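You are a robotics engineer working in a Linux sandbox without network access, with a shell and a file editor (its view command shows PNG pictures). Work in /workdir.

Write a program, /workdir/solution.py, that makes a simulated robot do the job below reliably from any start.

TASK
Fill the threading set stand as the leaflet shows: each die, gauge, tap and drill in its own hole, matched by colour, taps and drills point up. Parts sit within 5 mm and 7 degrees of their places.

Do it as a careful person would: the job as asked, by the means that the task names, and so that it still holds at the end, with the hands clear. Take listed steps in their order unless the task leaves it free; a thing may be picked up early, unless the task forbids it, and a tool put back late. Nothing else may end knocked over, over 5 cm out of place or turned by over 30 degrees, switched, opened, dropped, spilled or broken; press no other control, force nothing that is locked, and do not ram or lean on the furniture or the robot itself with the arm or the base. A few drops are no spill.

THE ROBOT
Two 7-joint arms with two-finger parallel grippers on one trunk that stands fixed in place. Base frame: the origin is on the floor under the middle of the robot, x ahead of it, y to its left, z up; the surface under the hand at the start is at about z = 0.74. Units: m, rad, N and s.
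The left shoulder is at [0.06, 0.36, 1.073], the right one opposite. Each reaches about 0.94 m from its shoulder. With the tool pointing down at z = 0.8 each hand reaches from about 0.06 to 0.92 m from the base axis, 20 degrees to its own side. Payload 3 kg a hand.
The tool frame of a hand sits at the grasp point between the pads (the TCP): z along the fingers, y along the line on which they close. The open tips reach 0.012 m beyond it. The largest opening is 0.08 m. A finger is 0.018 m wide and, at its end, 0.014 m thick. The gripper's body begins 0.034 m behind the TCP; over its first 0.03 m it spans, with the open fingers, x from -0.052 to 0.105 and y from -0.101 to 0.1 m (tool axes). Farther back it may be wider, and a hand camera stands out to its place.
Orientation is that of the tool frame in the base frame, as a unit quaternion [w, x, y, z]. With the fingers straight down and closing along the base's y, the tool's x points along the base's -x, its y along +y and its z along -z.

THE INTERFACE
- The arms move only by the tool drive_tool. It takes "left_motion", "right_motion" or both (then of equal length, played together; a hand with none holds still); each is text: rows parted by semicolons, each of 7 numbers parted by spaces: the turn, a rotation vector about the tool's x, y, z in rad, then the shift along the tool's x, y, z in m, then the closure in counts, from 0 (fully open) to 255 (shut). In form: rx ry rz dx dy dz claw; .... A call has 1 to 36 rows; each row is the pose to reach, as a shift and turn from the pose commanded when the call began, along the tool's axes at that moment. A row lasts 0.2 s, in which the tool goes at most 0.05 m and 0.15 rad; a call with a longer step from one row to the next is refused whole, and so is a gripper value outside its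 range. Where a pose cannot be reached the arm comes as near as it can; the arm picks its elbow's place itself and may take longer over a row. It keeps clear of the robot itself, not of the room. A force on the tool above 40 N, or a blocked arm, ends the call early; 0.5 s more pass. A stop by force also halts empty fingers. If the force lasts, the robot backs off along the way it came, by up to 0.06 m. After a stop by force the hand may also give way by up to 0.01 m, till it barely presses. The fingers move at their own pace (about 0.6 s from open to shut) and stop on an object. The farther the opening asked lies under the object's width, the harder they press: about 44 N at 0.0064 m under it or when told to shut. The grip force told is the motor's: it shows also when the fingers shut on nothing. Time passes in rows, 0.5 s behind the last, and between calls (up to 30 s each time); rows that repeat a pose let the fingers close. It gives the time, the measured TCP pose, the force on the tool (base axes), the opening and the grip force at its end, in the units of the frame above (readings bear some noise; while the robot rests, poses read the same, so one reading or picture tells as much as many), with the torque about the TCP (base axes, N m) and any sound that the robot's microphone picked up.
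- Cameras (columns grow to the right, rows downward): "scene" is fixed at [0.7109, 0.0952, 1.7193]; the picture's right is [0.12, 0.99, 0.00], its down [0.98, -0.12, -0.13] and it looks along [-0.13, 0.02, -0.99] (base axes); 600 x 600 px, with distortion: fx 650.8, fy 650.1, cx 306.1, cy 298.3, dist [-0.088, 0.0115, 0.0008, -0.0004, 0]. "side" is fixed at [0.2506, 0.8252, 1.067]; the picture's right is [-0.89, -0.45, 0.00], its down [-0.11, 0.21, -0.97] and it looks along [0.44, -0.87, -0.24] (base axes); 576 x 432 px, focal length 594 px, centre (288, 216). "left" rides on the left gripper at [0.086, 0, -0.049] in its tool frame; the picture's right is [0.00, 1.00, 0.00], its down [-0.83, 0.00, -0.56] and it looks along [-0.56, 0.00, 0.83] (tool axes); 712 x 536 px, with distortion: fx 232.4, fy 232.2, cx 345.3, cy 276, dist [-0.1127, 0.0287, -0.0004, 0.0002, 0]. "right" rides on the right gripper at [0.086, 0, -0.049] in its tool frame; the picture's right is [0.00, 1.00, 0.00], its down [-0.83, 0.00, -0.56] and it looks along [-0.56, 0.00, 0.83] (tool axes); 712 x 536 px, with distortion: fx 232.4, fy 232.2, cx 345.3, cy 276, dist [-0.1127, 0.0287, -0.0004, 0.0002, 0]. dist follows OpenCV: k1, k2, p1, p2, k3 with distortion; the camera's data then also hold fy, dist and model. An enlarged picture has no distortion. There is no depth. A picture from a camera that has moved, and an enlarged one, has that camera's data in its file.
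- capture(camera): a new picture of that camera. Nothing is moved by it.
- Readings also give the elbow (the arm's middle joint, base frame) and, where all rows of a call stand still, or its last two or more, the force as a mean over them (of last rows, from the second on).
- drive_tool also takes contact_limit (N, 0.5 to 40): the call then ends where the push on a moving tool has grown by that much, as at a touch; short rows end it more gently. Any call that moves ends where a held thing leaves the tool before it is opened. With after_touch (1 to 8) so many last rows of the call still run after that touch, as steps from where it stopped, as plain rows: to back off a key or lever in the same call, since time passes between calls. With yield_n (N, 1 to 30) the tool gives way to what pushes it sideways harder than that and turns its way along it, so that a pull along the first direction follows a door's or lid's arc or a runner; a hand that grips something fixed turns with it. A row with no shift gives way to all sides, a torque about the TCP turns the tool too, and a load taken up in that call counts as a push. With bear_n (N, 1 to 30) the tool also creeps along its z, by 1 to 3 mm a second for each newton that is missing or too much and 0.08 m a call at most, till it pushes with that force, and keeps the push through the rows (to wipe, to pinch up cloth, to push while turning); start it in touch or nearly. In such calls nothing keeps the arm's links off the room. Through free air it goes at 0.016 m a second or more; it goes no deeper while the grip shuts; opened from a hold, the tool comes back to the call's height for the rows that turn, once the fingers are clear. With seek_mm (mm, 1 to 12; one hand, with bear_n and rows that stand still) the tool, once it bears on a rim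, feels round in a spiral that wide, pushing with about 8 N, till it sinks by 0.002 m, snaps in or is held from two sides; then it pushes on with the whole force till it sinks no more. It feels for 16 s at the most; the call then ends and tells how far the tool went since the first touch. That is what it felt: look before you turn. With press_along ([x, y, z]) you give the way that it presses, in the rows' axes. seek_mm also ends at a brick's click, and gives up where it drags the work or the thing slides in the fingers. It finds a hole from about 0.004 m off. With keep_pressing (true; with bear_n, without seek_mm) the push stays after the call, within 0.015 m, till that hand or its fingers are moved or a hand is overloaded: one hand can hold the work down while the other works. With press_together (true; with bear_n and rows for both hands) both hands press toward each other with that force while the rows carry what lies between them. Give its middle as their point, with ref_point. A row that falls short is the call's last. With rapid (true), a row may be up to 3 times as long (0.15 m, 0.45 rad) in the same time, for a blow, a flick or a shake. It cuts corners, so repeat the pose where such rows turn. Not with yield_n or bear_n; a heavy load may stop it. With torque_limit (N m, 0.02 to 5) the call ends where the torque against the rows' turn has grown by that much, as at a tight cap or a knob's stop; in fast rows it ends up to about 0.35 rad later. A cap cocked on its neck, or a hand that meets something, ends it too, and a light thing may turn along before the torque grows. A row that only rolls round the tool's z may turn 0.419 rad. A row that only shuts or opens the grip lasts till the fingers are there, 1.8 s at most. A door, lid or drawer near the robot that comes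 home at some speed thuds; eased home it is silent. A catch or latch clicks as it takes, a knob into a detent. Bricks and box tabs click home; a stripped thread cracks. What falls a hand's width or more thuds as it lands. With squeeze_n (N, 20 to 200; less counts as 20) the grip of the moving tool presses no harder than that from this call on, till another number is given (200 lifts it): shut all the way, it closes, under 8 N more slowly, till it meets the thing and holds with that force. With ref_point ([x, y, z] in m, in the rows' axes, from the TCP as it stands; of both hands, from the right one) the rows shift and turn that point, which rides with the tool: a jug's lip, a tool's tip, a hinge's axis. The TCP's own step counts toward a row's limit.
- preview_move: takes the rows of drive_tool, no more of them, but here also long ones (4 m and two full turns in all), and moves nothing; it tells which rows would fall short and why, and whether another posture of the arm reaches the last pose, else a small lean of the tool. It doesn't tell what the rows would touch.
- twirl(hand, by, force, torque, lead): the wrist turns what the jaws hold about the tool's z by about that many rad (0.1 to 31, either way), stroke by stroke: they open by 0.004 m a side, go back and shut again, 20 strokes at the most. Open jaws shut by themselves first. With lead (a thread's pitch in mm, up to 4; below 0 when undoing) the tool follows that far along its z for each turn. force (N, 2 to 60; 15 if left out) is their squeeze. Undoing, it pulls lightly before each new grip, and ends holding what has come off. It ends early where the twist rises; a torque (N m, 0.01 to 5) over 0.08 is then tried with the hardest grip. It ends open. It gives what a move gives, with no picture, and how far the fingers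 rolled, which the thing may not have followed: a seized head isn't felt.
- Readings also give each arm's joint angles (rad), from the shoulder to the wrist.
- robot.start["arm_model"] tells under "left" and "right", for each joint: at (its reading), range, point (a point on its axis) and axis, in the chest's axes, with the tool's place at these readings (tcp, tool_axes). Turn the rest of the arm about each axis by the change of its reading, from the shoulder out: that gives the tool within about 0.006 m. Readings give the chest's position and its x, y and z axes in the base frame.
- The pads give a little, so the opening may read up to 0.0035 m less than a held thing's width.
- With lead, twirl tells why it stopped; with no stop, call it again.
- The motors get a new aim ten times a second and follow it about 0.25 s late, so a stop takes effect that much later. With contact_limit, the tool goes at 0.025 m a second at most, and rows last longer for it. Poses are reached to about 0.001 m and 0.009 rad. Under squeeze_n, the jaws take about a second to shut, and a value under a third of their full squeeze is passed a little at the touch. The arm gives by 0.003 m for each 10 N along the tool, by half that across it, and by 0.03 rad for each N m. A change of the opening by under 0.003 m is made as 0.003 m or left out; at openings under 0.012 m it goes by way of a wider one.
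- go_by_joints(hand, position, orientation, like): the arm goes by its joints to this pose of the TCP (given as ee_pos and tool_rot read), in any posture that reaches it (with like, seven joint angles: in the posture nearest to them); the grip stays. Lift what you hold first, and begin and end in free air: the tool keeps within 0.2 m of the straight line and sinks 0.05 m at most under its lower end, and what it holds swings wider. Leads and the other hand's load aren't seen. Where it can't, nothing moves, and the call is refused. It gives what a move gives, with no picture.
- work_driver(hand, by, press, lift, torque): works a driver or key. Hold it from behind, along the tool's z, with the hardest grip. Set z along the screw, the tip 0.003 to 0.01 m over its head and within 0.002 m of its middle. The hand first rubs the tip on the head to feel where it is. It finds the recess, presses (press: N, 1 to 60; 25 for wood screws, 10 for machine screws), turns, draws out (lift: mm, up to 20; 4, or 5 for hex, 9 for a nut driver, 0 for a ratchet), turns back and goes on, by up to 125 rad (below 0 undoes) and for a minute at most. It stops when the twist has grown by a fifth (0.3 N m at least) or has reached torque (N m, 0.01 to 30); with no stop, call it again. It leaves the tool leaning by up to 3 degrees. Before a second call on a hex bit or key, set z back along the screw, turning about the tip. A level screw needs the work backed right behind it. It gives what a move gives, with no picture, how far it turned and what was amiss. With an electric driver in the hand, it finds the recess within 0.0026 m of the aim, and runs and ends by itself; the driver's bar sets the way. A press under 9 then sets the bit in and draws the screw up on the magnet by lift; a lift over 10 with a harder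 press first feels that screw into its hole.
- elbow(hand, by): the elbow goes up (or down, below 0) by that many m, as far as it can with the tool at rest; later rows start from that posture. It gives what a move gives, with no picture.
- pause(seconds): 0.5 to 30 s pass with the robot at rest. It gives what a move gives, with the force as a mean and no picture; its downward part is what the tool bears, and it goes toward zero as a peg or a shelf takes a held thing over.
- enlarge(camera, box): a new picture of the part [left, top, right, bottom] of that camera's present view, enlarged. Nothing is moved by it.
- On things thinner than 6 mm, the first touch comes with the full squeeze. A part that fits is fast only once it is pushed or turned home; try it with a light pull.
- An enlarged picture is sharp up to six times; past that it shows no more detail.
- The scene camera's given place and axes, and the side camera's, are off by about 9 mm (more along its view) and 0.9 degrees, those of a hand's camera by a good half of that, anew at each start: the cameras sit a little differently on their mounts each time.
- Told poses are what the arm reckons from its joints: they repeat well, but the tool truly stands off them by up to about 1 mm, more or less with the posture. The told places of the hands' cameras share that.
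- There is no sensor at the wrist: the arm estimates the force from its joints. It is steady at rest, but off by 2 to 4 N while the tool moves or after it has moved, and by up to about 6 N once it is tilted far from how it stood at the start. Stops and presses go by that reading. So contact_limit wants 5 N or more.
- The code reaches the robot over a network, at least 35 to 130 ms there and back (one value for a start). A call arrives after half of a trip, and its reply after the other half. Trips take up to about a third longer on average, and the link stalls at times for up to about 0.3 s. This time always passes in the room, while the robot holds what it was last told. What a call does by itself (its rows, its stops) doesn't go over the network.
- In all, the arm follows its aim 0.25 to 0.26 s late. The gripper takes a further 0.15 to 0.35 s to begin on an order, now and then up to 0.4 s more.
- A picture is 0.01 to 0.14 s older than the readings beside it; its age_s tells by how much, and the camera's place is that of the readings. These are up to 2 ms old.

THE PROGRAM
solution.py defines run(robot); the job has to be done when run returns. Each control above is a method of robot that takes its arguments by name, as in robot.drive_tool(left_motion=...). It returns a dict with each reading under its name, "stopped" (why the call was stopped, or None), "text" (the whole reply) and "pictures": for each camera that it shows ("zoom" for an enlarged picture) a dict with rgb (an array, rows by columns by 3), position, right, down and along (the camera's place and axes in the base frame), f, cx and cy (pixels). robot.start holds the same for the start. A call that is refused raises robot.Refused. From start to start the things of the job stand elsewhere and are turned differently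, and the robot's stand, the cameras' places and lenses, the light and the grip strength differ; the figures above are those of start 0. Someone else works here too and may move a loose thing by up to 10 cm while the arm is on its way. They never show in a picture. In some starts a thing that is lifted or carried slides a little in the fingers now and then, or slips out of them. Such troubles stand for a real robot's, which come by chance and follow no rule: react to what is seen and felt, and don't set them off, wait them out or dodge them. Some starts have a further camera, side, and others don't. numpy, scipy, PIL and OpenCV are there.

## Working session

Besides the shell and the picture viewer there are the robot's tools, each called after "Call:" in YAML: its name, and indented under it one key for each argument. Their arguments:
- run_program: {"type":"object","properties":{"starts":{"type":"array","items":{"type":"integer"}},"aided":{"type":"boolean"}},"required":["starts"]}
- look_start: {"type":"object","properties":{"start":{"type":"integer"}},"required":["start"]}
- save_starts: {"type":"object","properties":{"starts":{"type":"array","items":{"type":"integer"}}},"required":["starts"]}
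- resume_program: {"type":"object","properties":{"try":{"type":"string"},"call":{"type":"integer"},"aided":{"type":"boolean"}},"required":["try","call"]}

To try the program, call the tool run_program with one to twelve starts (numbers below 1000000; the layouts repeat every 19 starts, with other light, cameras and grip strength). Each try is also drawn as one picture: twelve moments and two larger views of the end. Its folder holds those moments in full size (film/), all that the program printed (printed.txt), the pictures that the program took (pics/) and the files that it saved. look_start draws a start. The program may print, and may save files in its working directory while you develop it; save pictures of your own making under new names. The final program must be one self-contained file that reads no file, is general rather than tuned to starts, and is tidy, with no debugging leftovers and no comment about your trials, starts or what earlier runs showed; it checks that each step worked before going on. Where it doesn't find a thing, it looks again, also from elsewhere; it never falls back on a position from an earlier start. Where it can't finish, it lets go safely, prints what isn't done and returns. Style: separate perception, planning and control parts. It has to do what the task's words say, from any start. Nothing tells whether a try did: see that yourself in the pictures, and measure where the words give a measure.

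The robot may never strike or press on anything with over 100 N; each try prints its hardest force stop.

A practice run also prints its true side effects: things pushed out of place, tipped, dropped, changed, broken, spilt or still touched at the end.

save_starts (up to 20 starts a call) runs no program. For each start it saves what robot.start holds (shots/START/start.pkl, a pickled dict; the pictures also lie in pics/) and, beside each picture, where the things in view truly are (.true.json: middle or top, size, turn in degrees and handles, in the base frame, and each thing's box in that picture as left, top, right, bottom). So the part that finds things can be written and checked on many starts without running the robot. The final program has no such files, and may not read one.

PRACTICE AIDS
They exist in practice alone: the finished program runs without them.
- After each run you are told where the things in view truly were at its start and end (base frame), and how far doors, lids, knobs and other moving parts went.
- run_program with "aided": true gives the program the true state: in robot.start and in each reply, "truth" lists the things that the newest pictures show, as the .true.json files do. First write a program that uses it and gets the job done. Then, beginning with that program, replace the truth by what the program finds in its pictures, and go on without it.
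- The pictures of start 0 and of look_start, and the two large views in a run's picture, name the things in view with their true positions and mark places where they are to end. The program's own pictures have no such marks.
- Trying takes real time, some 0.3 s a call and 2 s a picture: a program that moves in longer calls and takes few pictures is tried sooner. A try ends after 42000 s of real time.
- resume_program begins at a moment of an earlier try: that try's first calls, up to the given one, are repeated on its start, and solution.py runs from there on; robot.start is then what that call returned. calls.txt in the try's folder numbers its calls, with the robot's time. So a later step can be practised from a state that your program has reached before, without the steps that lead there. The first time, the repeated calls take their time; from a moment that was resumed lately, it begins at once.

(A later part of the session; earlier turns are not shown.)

View /workdir/runs/018_start11/film.png

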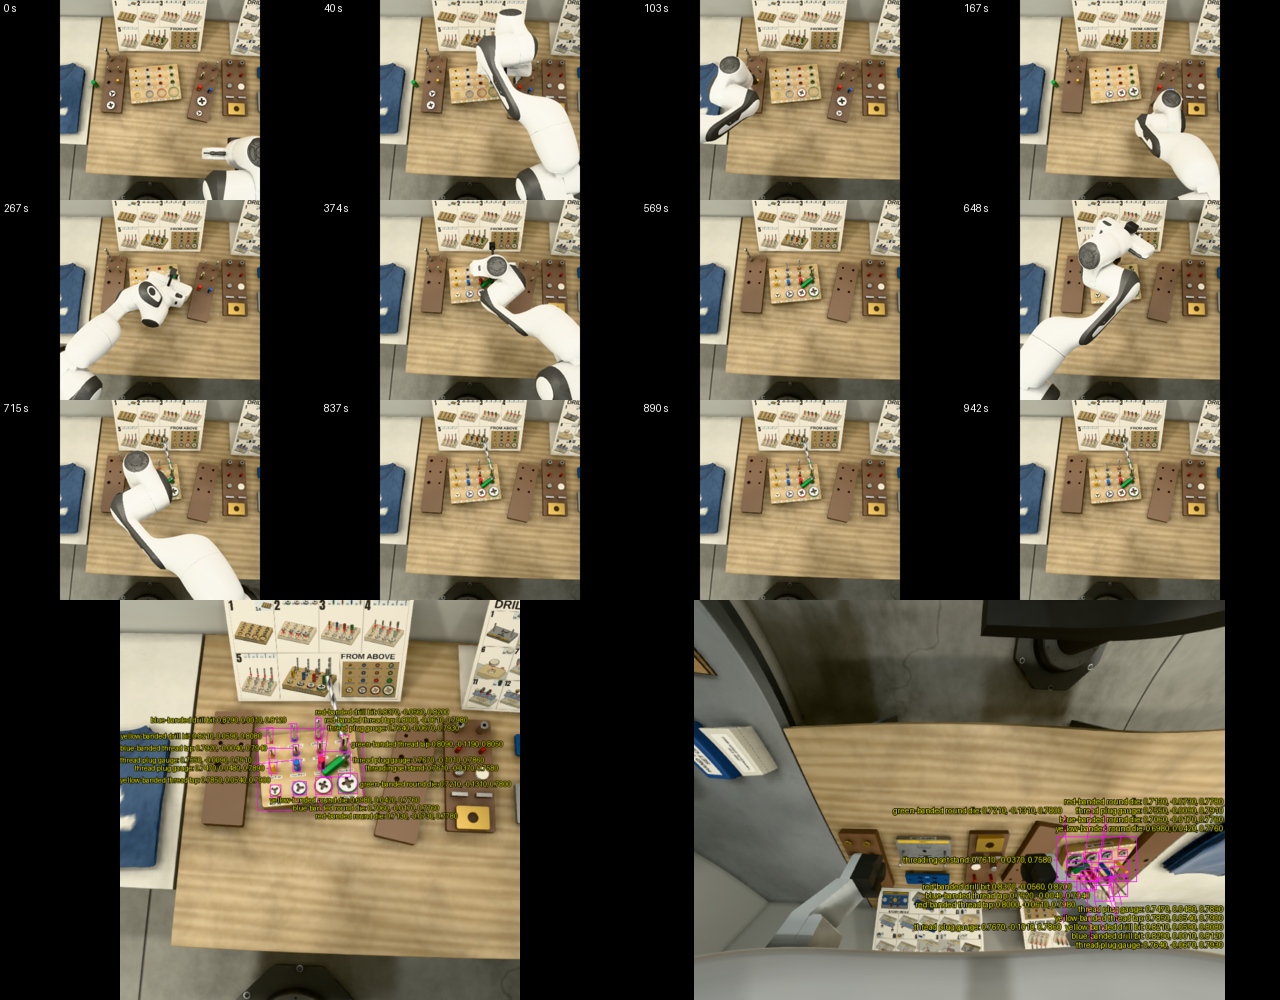

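```bash
cd /workdir && ls && wc -l src/*.py && cat dev/build.sh dev/sl.sh dev/ed.py && cat src/1_model.py
```

```text
dev
pics
runs
shots
solution.py
src
src_c3
src_c4
src_c5
start0
v
  237 src/1_model.py
  301 src/2_views.py
  372 src/3_parts.py
  340 src/4_plan.py
  168 src/5_control.py
  517 src/6_task.py
 1935 total
#!/bin/bash
cd /workdir; (cat src/[0-9]*.py; echo; echo "from devtools import log, dump") > dev/sol.py
cat > solution.py <<'END'
import sys; sys.path.insert(0, '/workdir/dev')
import sol, hook, devtools
def run(robot):
    devtools.REC[0] = hook.Rec(robot)
    sol.run(devtools.REC[0])
END
#!/bin/bash
# short log: sl.sh RUN
grep -vE "^\[[0-9]+ [0-9]+s\] (  off|mount|hover 0\.[7-9]|grasp 0\.0[0-9]* 0\.[6-9]|placed 0\.[7-9])" /workdir/runs/$1/dev.txt | grep -vE "high \([0-9. ]*\) \[" | cut -c1-${2:-130}
M,V,P,L,C,T=[f'/workdir/src/{n}.py' for n in ('1_model','2_views','3_parts','4_plan','5_control','6_task')]
def sub(path, old, new):
    s=open(path).read(); assert s.count(old)==1,(path,old,s.count(old)); open(path,'w').write(s.replace(old,new))
def between(path, a, b, new):
    s=open(path).read(); assert s.count(a)==1,(path,a,s.count(a)); i=s.index(a); j=s.index(b,i+1) if b else len(s); open(path,'w').write(s[:i]+new+s[j:])
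"""Fill the threading set stand: dies, then gauges, taps and drills, each into the hole of its colour.

The file has five parts: what is known of the things (model), finding them in pictures (perception),
choosing grasps and ways (planning), moving the arms (control) and the job itself (task).
"""
import itertools

import cv2
import numpy as np
from scipy.spatial.transform import Rotation

# ======================================================================================================
# Model: poses, and the shapes of the stand and its parts
# ======================================================================================================

MM = 1e-3
UP = np.array([0.0, 0.0, 1.0])
HANDS = ("left", "right")
COLOURS = ("yellow", "blue", "red", "green")
KINDS = ("die", "gauge", "tap", "drill")  # in the leaflet's order
MARK, BODY, VAGUE = range(3)  # areas of a part's surface: the telling one, the less sure one, and the rest

TABLE_Z = 0.74
RACK_Z = TABLE_Z + 26 * MM
STAND_Z = TABLE_Z + 36 * MM
RING_Z = STAND_Z + 0.6 * MM  # the printed rings, where the stand's frame has its origin
STAND_HALF = np.array([0.12, 0.09])
WOOD_TINT = np.array([0.125, 0.0, -0.29])  # logarithms of red, green and blue over green
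LEAFLET_SLOPE = 2.0
LEAFLET_TOP = TABLE_Z + 0.28


def unit(v):
    return v / np.maximum(np.linalg.norm(v, axis=-1, keepdims=True), 1e-12)


def turn(vector):
    return Rotation.from_rotvec(vector).as_matrix()


def about_up(angle):
    return turn(UP * angle)


def wrap(angle, period=2 * np.pi):
    return (angle + period / 2) % period - period / 2


def grid(*axes):
    return np.stack(np.meshgrid(*axes, indexing="ij"), -1).reshape(-1, len(axes))


class Pose:
    """A rigid frame: rotation matrix R and origin p."""

    def __init__(self, R=None, p=(0, 0, 0)):
        self.R = np.eye(3) if R is None else np.array(R, float)
        self.p = np.array(p, float)

    def __call__(self, points):
        return np.asarray(points) @ self.R.T + self.p

    def __matmul__(self, other):
        return Pose(self.R @ other.R, self(other.p))

    def inverse(self):
        return Pose(self.R.T, -self.R.T @ self.p)

    def shifted(self, by):
        return Pose(self.R, self.p + by)

    def nudged(self, step):
        """This frame shifted by step[:3] and turned about its origin by step[3:], in the outer axes."""
        return Pose(turn(step[3:]) @ self.R, self.p + step[:3])

    def swung(self, vector, centre):
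        """This frame turned about a point."""
        return Pose(turn(vector), centre) @ self.shifted(-centre)

    def step_to(self, other):
        return np.r_[other.p - self.p, Rotation.from_matrix(other.R @ self.R.T).as_rotvec()]

    @property
    def axis(self):
        return self.R[:, 2]

    @property
    def lean(self):
        return np.arccos(np.clip(self.R[2, 2], -1, 1))

    @property
    def yaw(self):
        return np.arctan2(self.R[1, 0], self.R[0, 0])


def joint_twists(model, chest, angles):
    """For each joint of an arm: the shift and turn, at the base's origin, that one rad of it gives the hand."""
    frame, twists = chest, []
    for point, axis, at, angle in zip(model["point"], model["axis"], model["at"], angles):
        twists.append(np.r_[np.cross(frame(point), frame.R @ axis), frame.R @ axis])
        frame = frame @ Pose().swung(np.multiply(axis, angle - at), np.array(point))
    return np.array(twists)


class Calibration:
    """How a camera truly sits: the shift and turn of its mount, and how far each joint is off its reading."""

    SPREAD = np.array([6 * MM] * 3 + [0.01] * 3 + [0.0035] * 7)

    def __init__(self, mount=(0,) * 6, joints=(0,) * 7):
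        self.mount, self.joints = np.array(mount, float), np.array(joints, float)

    def plus(self, step):
        return Calibration(self.mount + step[:6], self.joints + step[6:])

    def arm_error(self, twists):
        """What takes a told pose of the hand to the true one."""
        return Pose().nudged(self.joints @ twists)

    def camera_pose(self, told, twists):
        return self.arm_error(twists) @ told @ Pose().nudged(self.mount)


class Part:
    """One part of the set. Its frame has the origin at its foot and z along its axis; a gauge's flats face +-y."""

    LENGTH = dict(die=(9, 11, 14, 18), gauge=(66, 70, 74, 78), tap=(72, 80, 89, 102), drill=(109, 117, 133, 160))
    FOOT = dict(die=(25, 30, 38, 45), gauge=(8, 10, 12, 16), tap=(8, 10, 9, 12.5), drill=(6.8, 8.5, 10.2, 14))
    HEAD = dict(die=(25, 30, 38, 45), gauge=(12, 14, 16, 20), tap=(8, 10, 12, 16), drill=(6.8, 8.5, 10.2, 14))
    ROW = dict(die=-52, gauge=-2, tap=36, drill=73)
    RACK_DEPTH = dict(die=0, gauge=20, tap=22, drill=22)
    HOLE_DEPTH = dict(die=5, gauge=20, tap=22, drill=22)

    def __init__(self, kind, colour):
        size = COLOURS.index(colour)
        self.kind, self.colour, self.name = kind, colour, f"{colour} {kind}"
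        self.length = self.LENGTH[kind][size] * MM
        self.foot_radius = self.FOOT[kind][size] * MM / 2
        self.head_radius = self.HEAD[kind][size] * MM / 2
        self.rack_depth = self.RACK_DEPTH[kind] * MM
        self.hole_depth = self.HOLE_DEPTH[kind] * MM
        self.hole = np.array([-87 + 58 * size, self.ROW[kind], 0]) * MM
        self.ring_radius = self.foot_radius + 3.7 * MM
        metal = "brass" if kind == "tap" else "steel"
        self.mark, self.body, self.paint = (metal, colour, BODY) if kind == "die" else (colour, metal, MARK)
        self.mesh = Mesh(self.profile(), self.paint)
        marked = self.mesh.centres[self.mesh.area == MARK, 2]
        self.paint_height = (marked.min() + marked.max()) / 2

    def radius_at(self, height):
        """The outer radius, a gauge's corners included."""
        wide = self.head_radius * (1.155 if self.kind == "gauge" else 1)
        return np.where(height > (20 * MM if self.kind == "gauge" else 0.6 * self.length), wide, self.foot_radius)

    def spine(self, pose):
        """Points along the axis and the radius at each."""
        heights = np.linspace(0, self.length, int(self.length / (3 * MM)) + 2)
        return pose(heights[:, None] * UP), self.radius_at(heights)

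    def profile(self):
        """Rings from the foot up: height and radius in mm, the area from there on, and whether it is six-sided."""
        top, foot, head = self.length / MM, self.foot_radius / MM, self.head_radius / MM
        if self.kind == "die":
            bevel, band = 0.5 + 0.02 * top, 0.29 * top
            return [(0, 0, VAGUE), (0, 0.7 * foot, MARK), (0, 0.85 * foot, MARK), (0, foot - bevel, VAGUE),
                    (bevel, foot, BODY), (band, foot, VAGUE), (top - band, foot, BODY), (top - bevel, foot, MARK),
                    (top, foot - bevel, MARK), (top, 0.85 * foot, MARK), (top, 0.7 * foot, VAGUE), (top, 0, VAGUE)]
        if self.kind == "gauge":
            return [(0, 0, VAGUE), (0, foot - 0.1, VAGUE), (2, foot - 0.1, BODY), (15, foot - 0.1, VAGUE),
                    (15, 0.7 * foot, VAGUE), (20, 0.7 * foot, MARK), (20, head - 1, MARK, True),
                    (21, head, MARK, True), (top - 1, head, MARK, True), (top, head - 1, MARK, True), (top, 0, MARK)]
        if self.kind == "tap":
            return [(0, 0, VAGUE), (0, foot, VAGUE), (13, foot, BODY), (24, foot, MARK), (33, foot, BODY),
                    (0.66 * top, foot, BODY), (0.68 * top, 0.93 * head, BODY), (top, 0.85 * head, BODY), (top, 0, BODY)]
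        return [(0, 0, BODY), (0, foot - 0.6, BODY), (0.6, foot, BODY), (24, foot, MARK), (33, foot, BODY),
                (top - 0.6 * foot, foot, BODY), (top, 0, BODY)]


class Mesh:
    """A turned shape as small faces, with the edges between them, each listed once from either side."""

    SIDES = 36

    def __init__(self, profile, paint):
        angles = np.arange(self.SIDES) * 2 * np.pi / self.SIDES
        circle = np.c_[np.cos(angles), np.sin(angles), 0 * angles]
        hexagon = circle / np.cos(wrap(angles - np.pi / 6, np.pi / 3))[:, None]
        rings = [((hexagon if six else circle * 1.0025) * radius + UP * z) * MM for z, radius, _, *six in profile]
        corners, areas = [], []
        for low, high, (_, _, area, *_) in zip(rings, rings[1:], profile):
            pieces = int(np.ceil(max(high[0, 2] - low[0, 2], 1e-9) / ((1.5 if area == MARK else 4) * MM)))
            corners += [low + (high - low) * k / pieces for k in range(pieces)]
            areas += [area] * pieces
        corners = np.array(corners + rings[-1:])
        beside = np.roll(corners, -1, 1)
        self.heights, self.radii = corners[:, 0, 2], np.linalg.norm(corners[..., :2], axis=2).min(1)
        self.corners = corners.reshape(-1, 3)
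        self.centres = ((corners + beside)[:-1] + (corners + beside)[1:]).reshape(-1, 3) / 4
        self.normals = unit(np.cross(beside[1:] - corners[:-1], corners[1:] - beside[:-1])).reshape(-1, 3)
        self.area = np.repeat(areas, self.SIDES)
        face = np.arange(len(self.centres)).reshape(-1, self.SIDES)
        pairs = np.r_[np.c_[face[:-1].ravel(), face[1:].ravel()], np.c_[np.roll(face, 1, 1).ravel(), face.ravel()]]
        self.inner, self.outer = np.r_[pairs, pairs[:, ::-1]].T
        starts = np.concatenate([corners[1:-1], corners[:-1]] * 2).reshape(-1, 3)
        ends = np.concatenate([beside[1:-1], corners[1:]] * 2).reshape(-1, 3)
        self.edge_points, self.edge_tangents = (starts + ends) / 2, unit(ends - starts)
        within, beyond = self.area[self.inner], self.area[self.outer]
        self.border = (within == MARK) & (beyond == BODY) | (within == paint) & (beyond != paint)
        bent = np.sum(self.normals[self.inner] * self.normals[self.outer], 1) < 0.85
        self.crease = bent & (within == MARK) & (beyond == MARK) & (self.inner < self.outer)

    def hidden(self, points, eye):
        """Which points the shape itself hides from the eye."""
        along = points[:, None] + unit(eye - points)[:, None] * np.arange(2, 40, 2)[:, None] * MM
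        radius = np.interp(along[..., 2], self.heights, self.radii, left=0, right=0)
        return np.any(np.linalg.norm(along[..., :2], axis=2) < radius - 0.4 * MM, 1)

    def seen_from(self, eye):
        """Faces in sight (centres, areas), and the outline (points, tangents, way out, area within)."""
        facing = np.sum(self.normals * unit(eye - self.centres), 1)
        inner, outer = self.inner, self.outer
        rim = (facing[inner] > 0) & (facing[outer] <= 0) & (self.area[inner] != VAGUE)
        border = self.border & (np.minimum(facing[inner], facing[outer]) > 0)
        crease = self.crease & (np.minimum(facing[inner], facing[outer]) > 0.15)
        outward = np.where(rim[:, None], self.normals[inner] + self.normals[outer],
                           self.edge_points - self.centres[inner])
        glancing = (np.abs(self.normals[inner, 2]) > 0.9) & (facing[inner] < 0.3)  # such a face looks grey
        within = np.where(crease | glancing, VAGUE, self.area[inner])
        edges = np.flatnonzero(rim | border | crease)
        edges = edges[~self.hidden(self.edge_points[edges], eye)]
        faces = np.flatnonzero((facing > 0.25) & (self.area != VAGUE))[::5]
        faces = faces[~self.hidden(self.centres[faces], eye)]
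        return ((self.centres[faces], self.area[faces]),
                (self.edge_points[edges], self.edge_tangents[edges], unit(outward[edges]), within[edges]))


PARTS = [Part(kind, colour) for kind in KINDS for colour in COLOURS]
```

```bash
cd /workdir && cat src/2_views.py
```

```text
# ======================================================================================================
# Perception: pictures
# ======================================================================================================

class View:
    """One picture with its camera's geometry and its colour maps."""

    def __init__(self, picture, twists, calibration, cast):
        self.picture, self.rgb, self.twists, self.cast = picture, picture["rgb"], twists, np.array(cast, np.float32)
        self.size = np.array(self.rgb.shape[1::-1])
        self.focal = np.array([picture["f"], picture.get("fy", picture["f"])], float)
        self.centre = np.array([picture["cx"], picture["cy"]]) - 0.5
        self.dist = np.array(picture.get("dist", np.zeros(5)), float)
        axes = np.column_stack([picture["right"], picture["down"], picture["along"]])
        self.told = Pose(Rotation.from_matrix(axes).as_matrix(), picture["position"])
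        self.pose = calibration.camera_pose(self.told, twists)
        self._maps = {}

    def project(self, points, pose=None):
        """Pixels of points; those behind the camera or far outside its view land off the picture."""
        pose = pose or self.pose
        local = (np.asarray(points) - pose.p) @ pose.R
        depth = np.maximum(local[..., 2], 1e-4)
        x, y = local[..., 0] / depth, local[..., 1] / depth
        if self.dist.any():
            k1, k2, p1, p2, _ = self.dist
            r2 = np.minimum(x * x + y * y, 6.0)
            gain = 1 + r2 * (k1 + k2 * r2)
            x, y = (x * gain + 2 * p1 * x * y + p2 * (r2 + 2 * x * x),
                    y * gain + 2 * p2 * x * y + p1 * (r2 + 2 * y * y))
        return np.stack([x, y], -1) * self.focal + self.centre

    def rays(self, pixels):
        matrix = np.array([[self.focal[0], 0, self.centre[0]], [0, self.focal[1], self.centre[1]], [0, 0, 1]])
        flat = cv2.undistortPoints(np.array(pixels, float).reshape(-1, 1, 2), matrix, self.dist)[:, 0]
        return unit(np.c_[flat, np.ones(len(flat))]) @ self.pose.R.T

    def on_level(self, pixels, z):
        rays = self.rays(pixels)
        return self.pose.p + rays * (z - self.pose.p[2]) / rays[:, 2:]

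    def inside(self, pixels, border=2):
        return np.all((pixels >= border) & (pixels <= self.size - 1 - border), -1)

    def pixels_per_metre(self, point):
        return self.focal[0] / max((point - self.pose.p) @ self.pose.axis, 0.01)

    def map(self, name):
        """In thousandths: 'log' is the picture's logarithm; a colour's name gives how strongly each pixel has it."""
        if name not in self._maps:
            if name == "log":
                result = np.log(cv2.GaussianBlur(self.rgb.astype(np.float32), (0, 0), 0.7) + 14) - self.cast
            else:
                result = colour_strength(self.map("log") * np.float32(1e-3), name)
            self._maps[name] = np.int16(result * 1000)
        return self._maps[name]

    def sample(self, name, pixels):
        """A map's values at any array of pixels; zero off the picture."""
        flat = np.clip(pixels, -9, 9999).reshape(-1, 2)
        count, width = len(flat), 1024
        padded = np.zeros(((count // width + 1) * width, 2), np.float32)
        padded[:count] = flat
        image = self.map(name)
        values = cv2.remap(image, padded.reshape(-1, width, 2), None, cv2.INTER_LINEAR) * np.float32(1e-3)
        return values.reshape((-1,) + image.shape[2:])[:count].reshape(pixels.shape[:-1] + image.shape[2:])


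def ramp(value, zero, one):
    return np.clip((value - zero) / (one - zero), 0, 1)


def colour_strength(log, colour):
    """Zero on wood. For the four colours near one on the stand's printed rings and more on the parts."""
    r, g, b = log[..., 0], log[..., 1], log[..., 2]
    if colour == "steel":
        return 1.25 * ramp(g - b, 0.29, 0.19) * ramp(g - b, -0.3, -0.2) * ramp(np.abs(r - g - 0.05), 0.2, 0.13)
    if colour == "brass":
        return 1.25 * ramp(g - b, 0.32, 0.44) * ramp(g - b, 1.3, 1.0) * ramp(np.abs(r - g - 0.16), 0.22, 0.14)
    if colour == "red":
        strength = (r - np.maximum(g, b) - 0.3) / 0.45
    elif colour == "green":
        strength = (g - np.maximum(r, b) + 0.05) / 0.45
    elif colour == "blue":
        strength = (b - np.maximum(r, g) + 0.03) / 0.45
    else:
        strength = (g - b - 0.38 - 3 * np.maximum(np.abs(r - g - 0.2) - 0.25, 0)) / 0.5
    return np.maximum(strength, 0)


def colour_cast(view, stand):
    """The camera's colour cast, from how the stand's bare wood looks in one of its views."""
    pixels = view.project(stand(grid(np.arange(-0.1, 0.1, 0.004), np.arange(-0.08, 0.08, 0.004), [0])))
    log = view.sample("log", pixels[view.inside(pixels)]) + view.cast
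    return np.median(log - log[:, 1:2], 0) - WOOD_TINT


def peak(profiles, offsets):
    """Place (between the samples) and height of each row's highest point."""
    rows = np.arange(len(profiles))
    best = np.clip(profiles.argmax(1), 1, profiles.shape[1] - 2)
    before, top, after = profiles[rows, best - 1], profiles[rows, best], profiles[rows, best + 1]
    fraction = np.clip(0.5 * (before - after) / np.minimum(before - 2 * top + after, -1e-9), -1, 1)
    interior = top >= np.maximum(before, after)
    return offsets[best] + fraction * (offsets[1] - offsets[0]), top * interior


def across(view, pose, outline):
    """Pixels of an outline's points, its outward normals in the picture, and how many pixels a mm outward makes."""
    points, tangents, outward = outline[:3]
    pixels = view.project(pose(points))
    normals = unit(view.project(pose(points + tangents * 1e-5)) - pixels)[:, ::-1] * [-1, 1]
    per_mm = np.sum((view.project(pose(points + outward * 0.1 * MM)) - pixels) * normals, 1) * 10
    return pixels, normals * np.where(per_mm < 0, -1, 1)[:, None], np.abs(per_mm)


def contrast_across(view, colour, pixels, side):
    """How much of a colour ends at these pixels going outward or, with no colour, how much anything changes."""
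    inner, outer = (view.sample(colour or "log", pixels + sign * side) for sign in (-1, 1))
    if colour:
        return np.minimum(inner, 2.5) - np.minimum(outer, 2.5)
    change = inner - outer
    brightness = change.mean(-1)
    return np.hypot(brightness, 2 * np.linalg.norm(change - brightness[..., None], axis=-1))


class Edges:
    """The edges in one view that lie nearest, within reach, to an outline at a given pose."""

    def __init__(self, view, pose, outline, colour, reach, contrast):
        pixels, normals, per_mm = across(view, pose, outline)
        offsets = np.linspace(-1, 1, 25)
        span = np.maximum(per_mm * reach / MM, 2.5)
        line = pixels[:, None] + (span[:, None] * offsets)[..., None] * normals[:, None]
        side = normals[:, None] * np.maximum(np.clip(0.5 * per_mm, 0.8, 1.5), span / 16)[:, None, None]
        offset, height = peak(contrast_across(view, colour, line, side) * (1 - 0.4 * offsets ** 2), offsets)
        good = (height > contrast) & (per_mm > 0.7) & view.inside(line[:, [0, -1]]).all(1)
        self.view, self.points, self.normals = view, outline[0][good], normals[good]
        self.pixels = (pixels + (offset * span)[:, None] * normals)[good]

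    def residuals(self, pose):
        """Distances in pixels from the found edges to the outline."""
        return np.sum((self.view.project(pose(self.points)) - self.pixels) * self.normals, 1)


def robust_solve(residuals, start, sigma, rounds=4):
    """Gauss-Newton with outliers weighed down and a prior of zero +- sigma; gives the solution and its covariance."""
    x, sigma = np.array(start, float), np.asarray(sigma, float)
    for _ in range(rounds):
        r = residuals(x)
        slopes = np.column_stack([(residuals(x + step) - r) / 1e-6 for step in np.eye(len(x)) * 1e-6])
        weighted = slopes.T / (1 + (r / 2) ** 2)
        information = weighted @ slopes + np.diag(sigma ** -2)
        x = x - np.linalg.solve(information, weighted @ r + x / sigma ** 2)
    return x, np.linalg.inv(information)


# ======================================================================================================
# Perception: the stand
# ======================================================================================================

def search_stand(view, centre, half, yaws, cell=1.5 * MM):
    """Rough pose of the stand's top, by matching its sixteen rings against the view laid flat, and a 0..1 score."""
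    margin = 0.14
    xs, ys = (np.arange(c - h - margin, c + h + margin, cell) for c, h in zip(centre, half))
    pixels = view.project(grid(xs, ys, [RING_Z])).reshape(len(xs), len(ys), 2)
    painted = {colour: np.minimum(view.sample(colour, pixels), 0.6) / 0.6 for colour in COLOURS}
    distance = np.hypot(*np.mgrid[-24:25, -24:25]) * cell
    responses = []
    for part in PARTS:
        ring = np.abs(distance - part.ring_radius + 1.3 * MM) < 1.1 * MM
        around = np.abs(distance - part.ring_radius - 3 * MM) < 1.1 * MM
        kernel = (ring / ring.sum() - around / around.sum()).astype(np.float32)
        response = cv2.filter2D(painted[part.colour], -1, kernel)
        responses.append(cv2.GaussianBlur(cv2.dilate(np.maximum(response, 0), np.ones((3, 3))), (0, 0), 1))
    edge = int(margin / cell)
    rows, columns = len(xs) - 2 * edge, len(ys) - 2 * edge
    best = (-1.0, None)
    for yaw in yaws:
        total = np.zeros((rows, columns), np.float32)
        for part, response in zip(PARTS, responses):
            i, j = np.round((about_up(yaw) @ part.hole)[:2] / cell).astype(int) + edge
            total += response[i:i + rows, j:j + columns]
        i, j = np.unravel_index(total.argmax(), total.shape)
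        if total[i, j] / len(PARTS) > best[0]:
            best = (total[i, j] / len(PARTS), Pose(about_up(yaw), [xs[i + edge], ys[j + edge], RING_Z]))
    return best[1], best[0]


def ring_edges(view, stand, reach):
    """The outer edges of the sixteen rings, one Edges each."""
    found = []
    for part in PARTS:
        angles = np.linspace(0, 2 * np.pi, 48 if part.kind == "die" else 24, endpoint=False)
        outward = np.c_[np.cos(angles), np.sin(angles), 0 * angles]
        outline = (part.hole + part.ring_radius * outward, np.cross(UP, outward), outward)
        found.append(Edges(view, stand, outline, part.colour, reach, contrast=0.2))
    return found


def fit_stand(views, guess, shift=5 * MM, lean=0.02):
    """The stand's pose as views from one place show it, and how many rings agree with it."""
    sigma = [10 * MM, 10 * MM, shift, lean, lean, 0.05]
    step, rings = np.zeros(6), []
    for reach, noise in ((3 * MM, 3.0), (2 * MM, 1.5), (1.2 * MM, 0.7), (0.8 * MM, 0.4)):
        rings = [ring for view in views for ring in ring_edges(view, guess.nudged(step), reach)]
        step, _ = robust_solve(
            lambda x: np.concatenate([ring.residuals(guess.nudged(x)) for ring in rings]) / noise, step, sigma)
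    stand = guess.nudged(step)
    matched = np.array([np.sum(np.abs(ring.residuals(stand)) < 1) >= 9 for ring in rings])
    return stand, int(matched.reshape(len(views), -1).any(0).sum())


def calibrate(sightings, calibrations, guess):
    """Better calibrations of both hands' cameras, the stand's pose, and the worst miss that remains.
    Each hand has a list of sightings: a view, and the stand's pose in that view's camera frame."""
    def unpack(x):
        return (guess.nudged(np.r_[x[:2], 0, 0, 0, x[2]]),
                {hand: calibrations[hand].plus(step) for hand, step in zip(HANDS, x[3:].reshape(2, -1))})

    def misses(x):
        stand, tried = unpack(x)
        return np.array([stand.step_to(tried[hand].camera_pose(view.told, view.twists) @ seen)
                         for hand in HANDS for view, seen in sightings[hand]])

    sigma, noise = np.r_[0.05, 0.05, 0.1, np.tile(Calibration.SPREAD, 2)], [0.25 * MM] * 3 + [0.001] * 3
    x, _ = robust_solve(lambda x: (misses(x) / noise).ravel(), np.zeros(len(sigma)), sigma, rounds=25)
    return *unpack(x), np.abs(misses(x)[:, :3]).max()


def level(stand):
    """A pose of the stand with its tilt and height put right."""
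    return Pose(about_up(stand.yaw), [stand.p[0], stand.p[1], RING_Z])


# ======================================================================================================
# Perception: the surroundings
# ======================================================================================================

CELL = 2 * MM
MAP_X, MAP_Y = np.arange(0.1, 1.2, CELL), np.arange(-0.8, 0.8, CELL)
MAP_POINTS = grid(MAP_X, MAP_Y, [TABLE_Z]).reshape(len(MAP_X), len(MAP_Y), 3)


def cell_of(points):
    i = np.clip(np.rint((points[..., 0] - MAP_X[0]) / CELL).astype(int), 0, len(MAP_X) - 1)
    j = np.clip(np.rint((points[..., 1] - MAP_Y[0]) / CELL).astype(int), 0, len(MAP_Y) - 1)
    return i, j


def disc(radius):
    size = 2 * int(round(radius / CELL)) + 1
    return cv2.getStructuringElement(cv2.MORPH_ELLIPSE, (size, size))


def find_leaflet(view, stand):
    """Frame on the line behind the stand where the white leaflet meets the table; its x points away."""
    ahead, skew = grid(np.arange(0.08, 0.5, CELL), np.radians(np.arange(-15, 16))).T[:, :, None]
    along = np.linspace(-0.15, 0.15, 40)

    def whiteness(offset):
        x = stand.p[0] + ahead + offset - np.tan(skew) * along
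        points = np.stack(np.broadcast_arrays(x, stand.p[1] + along, TABLE_Z), -1)
        return view.sample("log", view.project(points))[..., 2]

    score = np.clip(whiteness(3 * MM) - np.maximum(whiteness(-3 * MM), whiteness(-12 * MM)), -0.3, 0.3).mean(1)
    nearest = ahead[score >= 0.75 * score.max(), 0].min()
    best = np.argmax(score * (ahead[:, 0] < nearest + 15 * MM))
    return Pose(about_up(skew[best, 0]), [stand.p[0] + ahead[best, 0], stand.p[1], TABLE_Z])


def map_clutter(view, stand):
    """Where the view shows something other than bare table or the stand; things as small as the parts are left out."""
    log = view.sample("log", view.project(MAP_POINTS))
    tint = log - log[..., 1:2] - WOOD_TINT
    wood = (np.abs(tint[..., 0]) < 0.06) & (np.abs(tint[..., 2] + 0.02) < 0.15) & (log[..., 1] > 0)
    other = cv2.medianBlur((~wood & ~covered_by_stand(stand, 20 * MM)).astype(np.uint8), 9)
    return cv2.morphologyEx(other, cv2.MORPH_OPEN, disc(24 * MM)) > 0


def map_racks(slots):
    """Where the racks are, from the places of the parts that stand in them."""
    mask = np.zeros(MAP_POINTS.shape[:2], np.uint8)
    if not len(slots):
        return mask > 0
    cells = np.column_stack(cell_of(np.array(slots))[::-1])
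    for cell in cells:
        cv2.circle(mask, (int(cell[0]), int(cell[1])), int(45 * MM / CELL), 1, -1)
    count, labels = cv2.connectedComponents(mask)
    mask[:] = 0
    for label in range(1, count):
        middle, size, angle = cv2.minAreaRect(cells[labels[cells[:, 1], cells[:, 0]] == label].astype(np.float32))
        size = np.array(size) + np.where(np.array(size) * CELL > 0.1, 68, 54) * MM / CELL
        cv2.fillConvexPoly(mask, np.int32(np.rint(cv2.boxPoints((middle, tuple(size), angle)))), 1)
    return mask > 0


def covered_by_stand(stand, margin=0.0):
    return (np.abs(stand.inverse()(MAP_POINTS)[..., :2]) < STAND_HALF + margin).all(-1)
```

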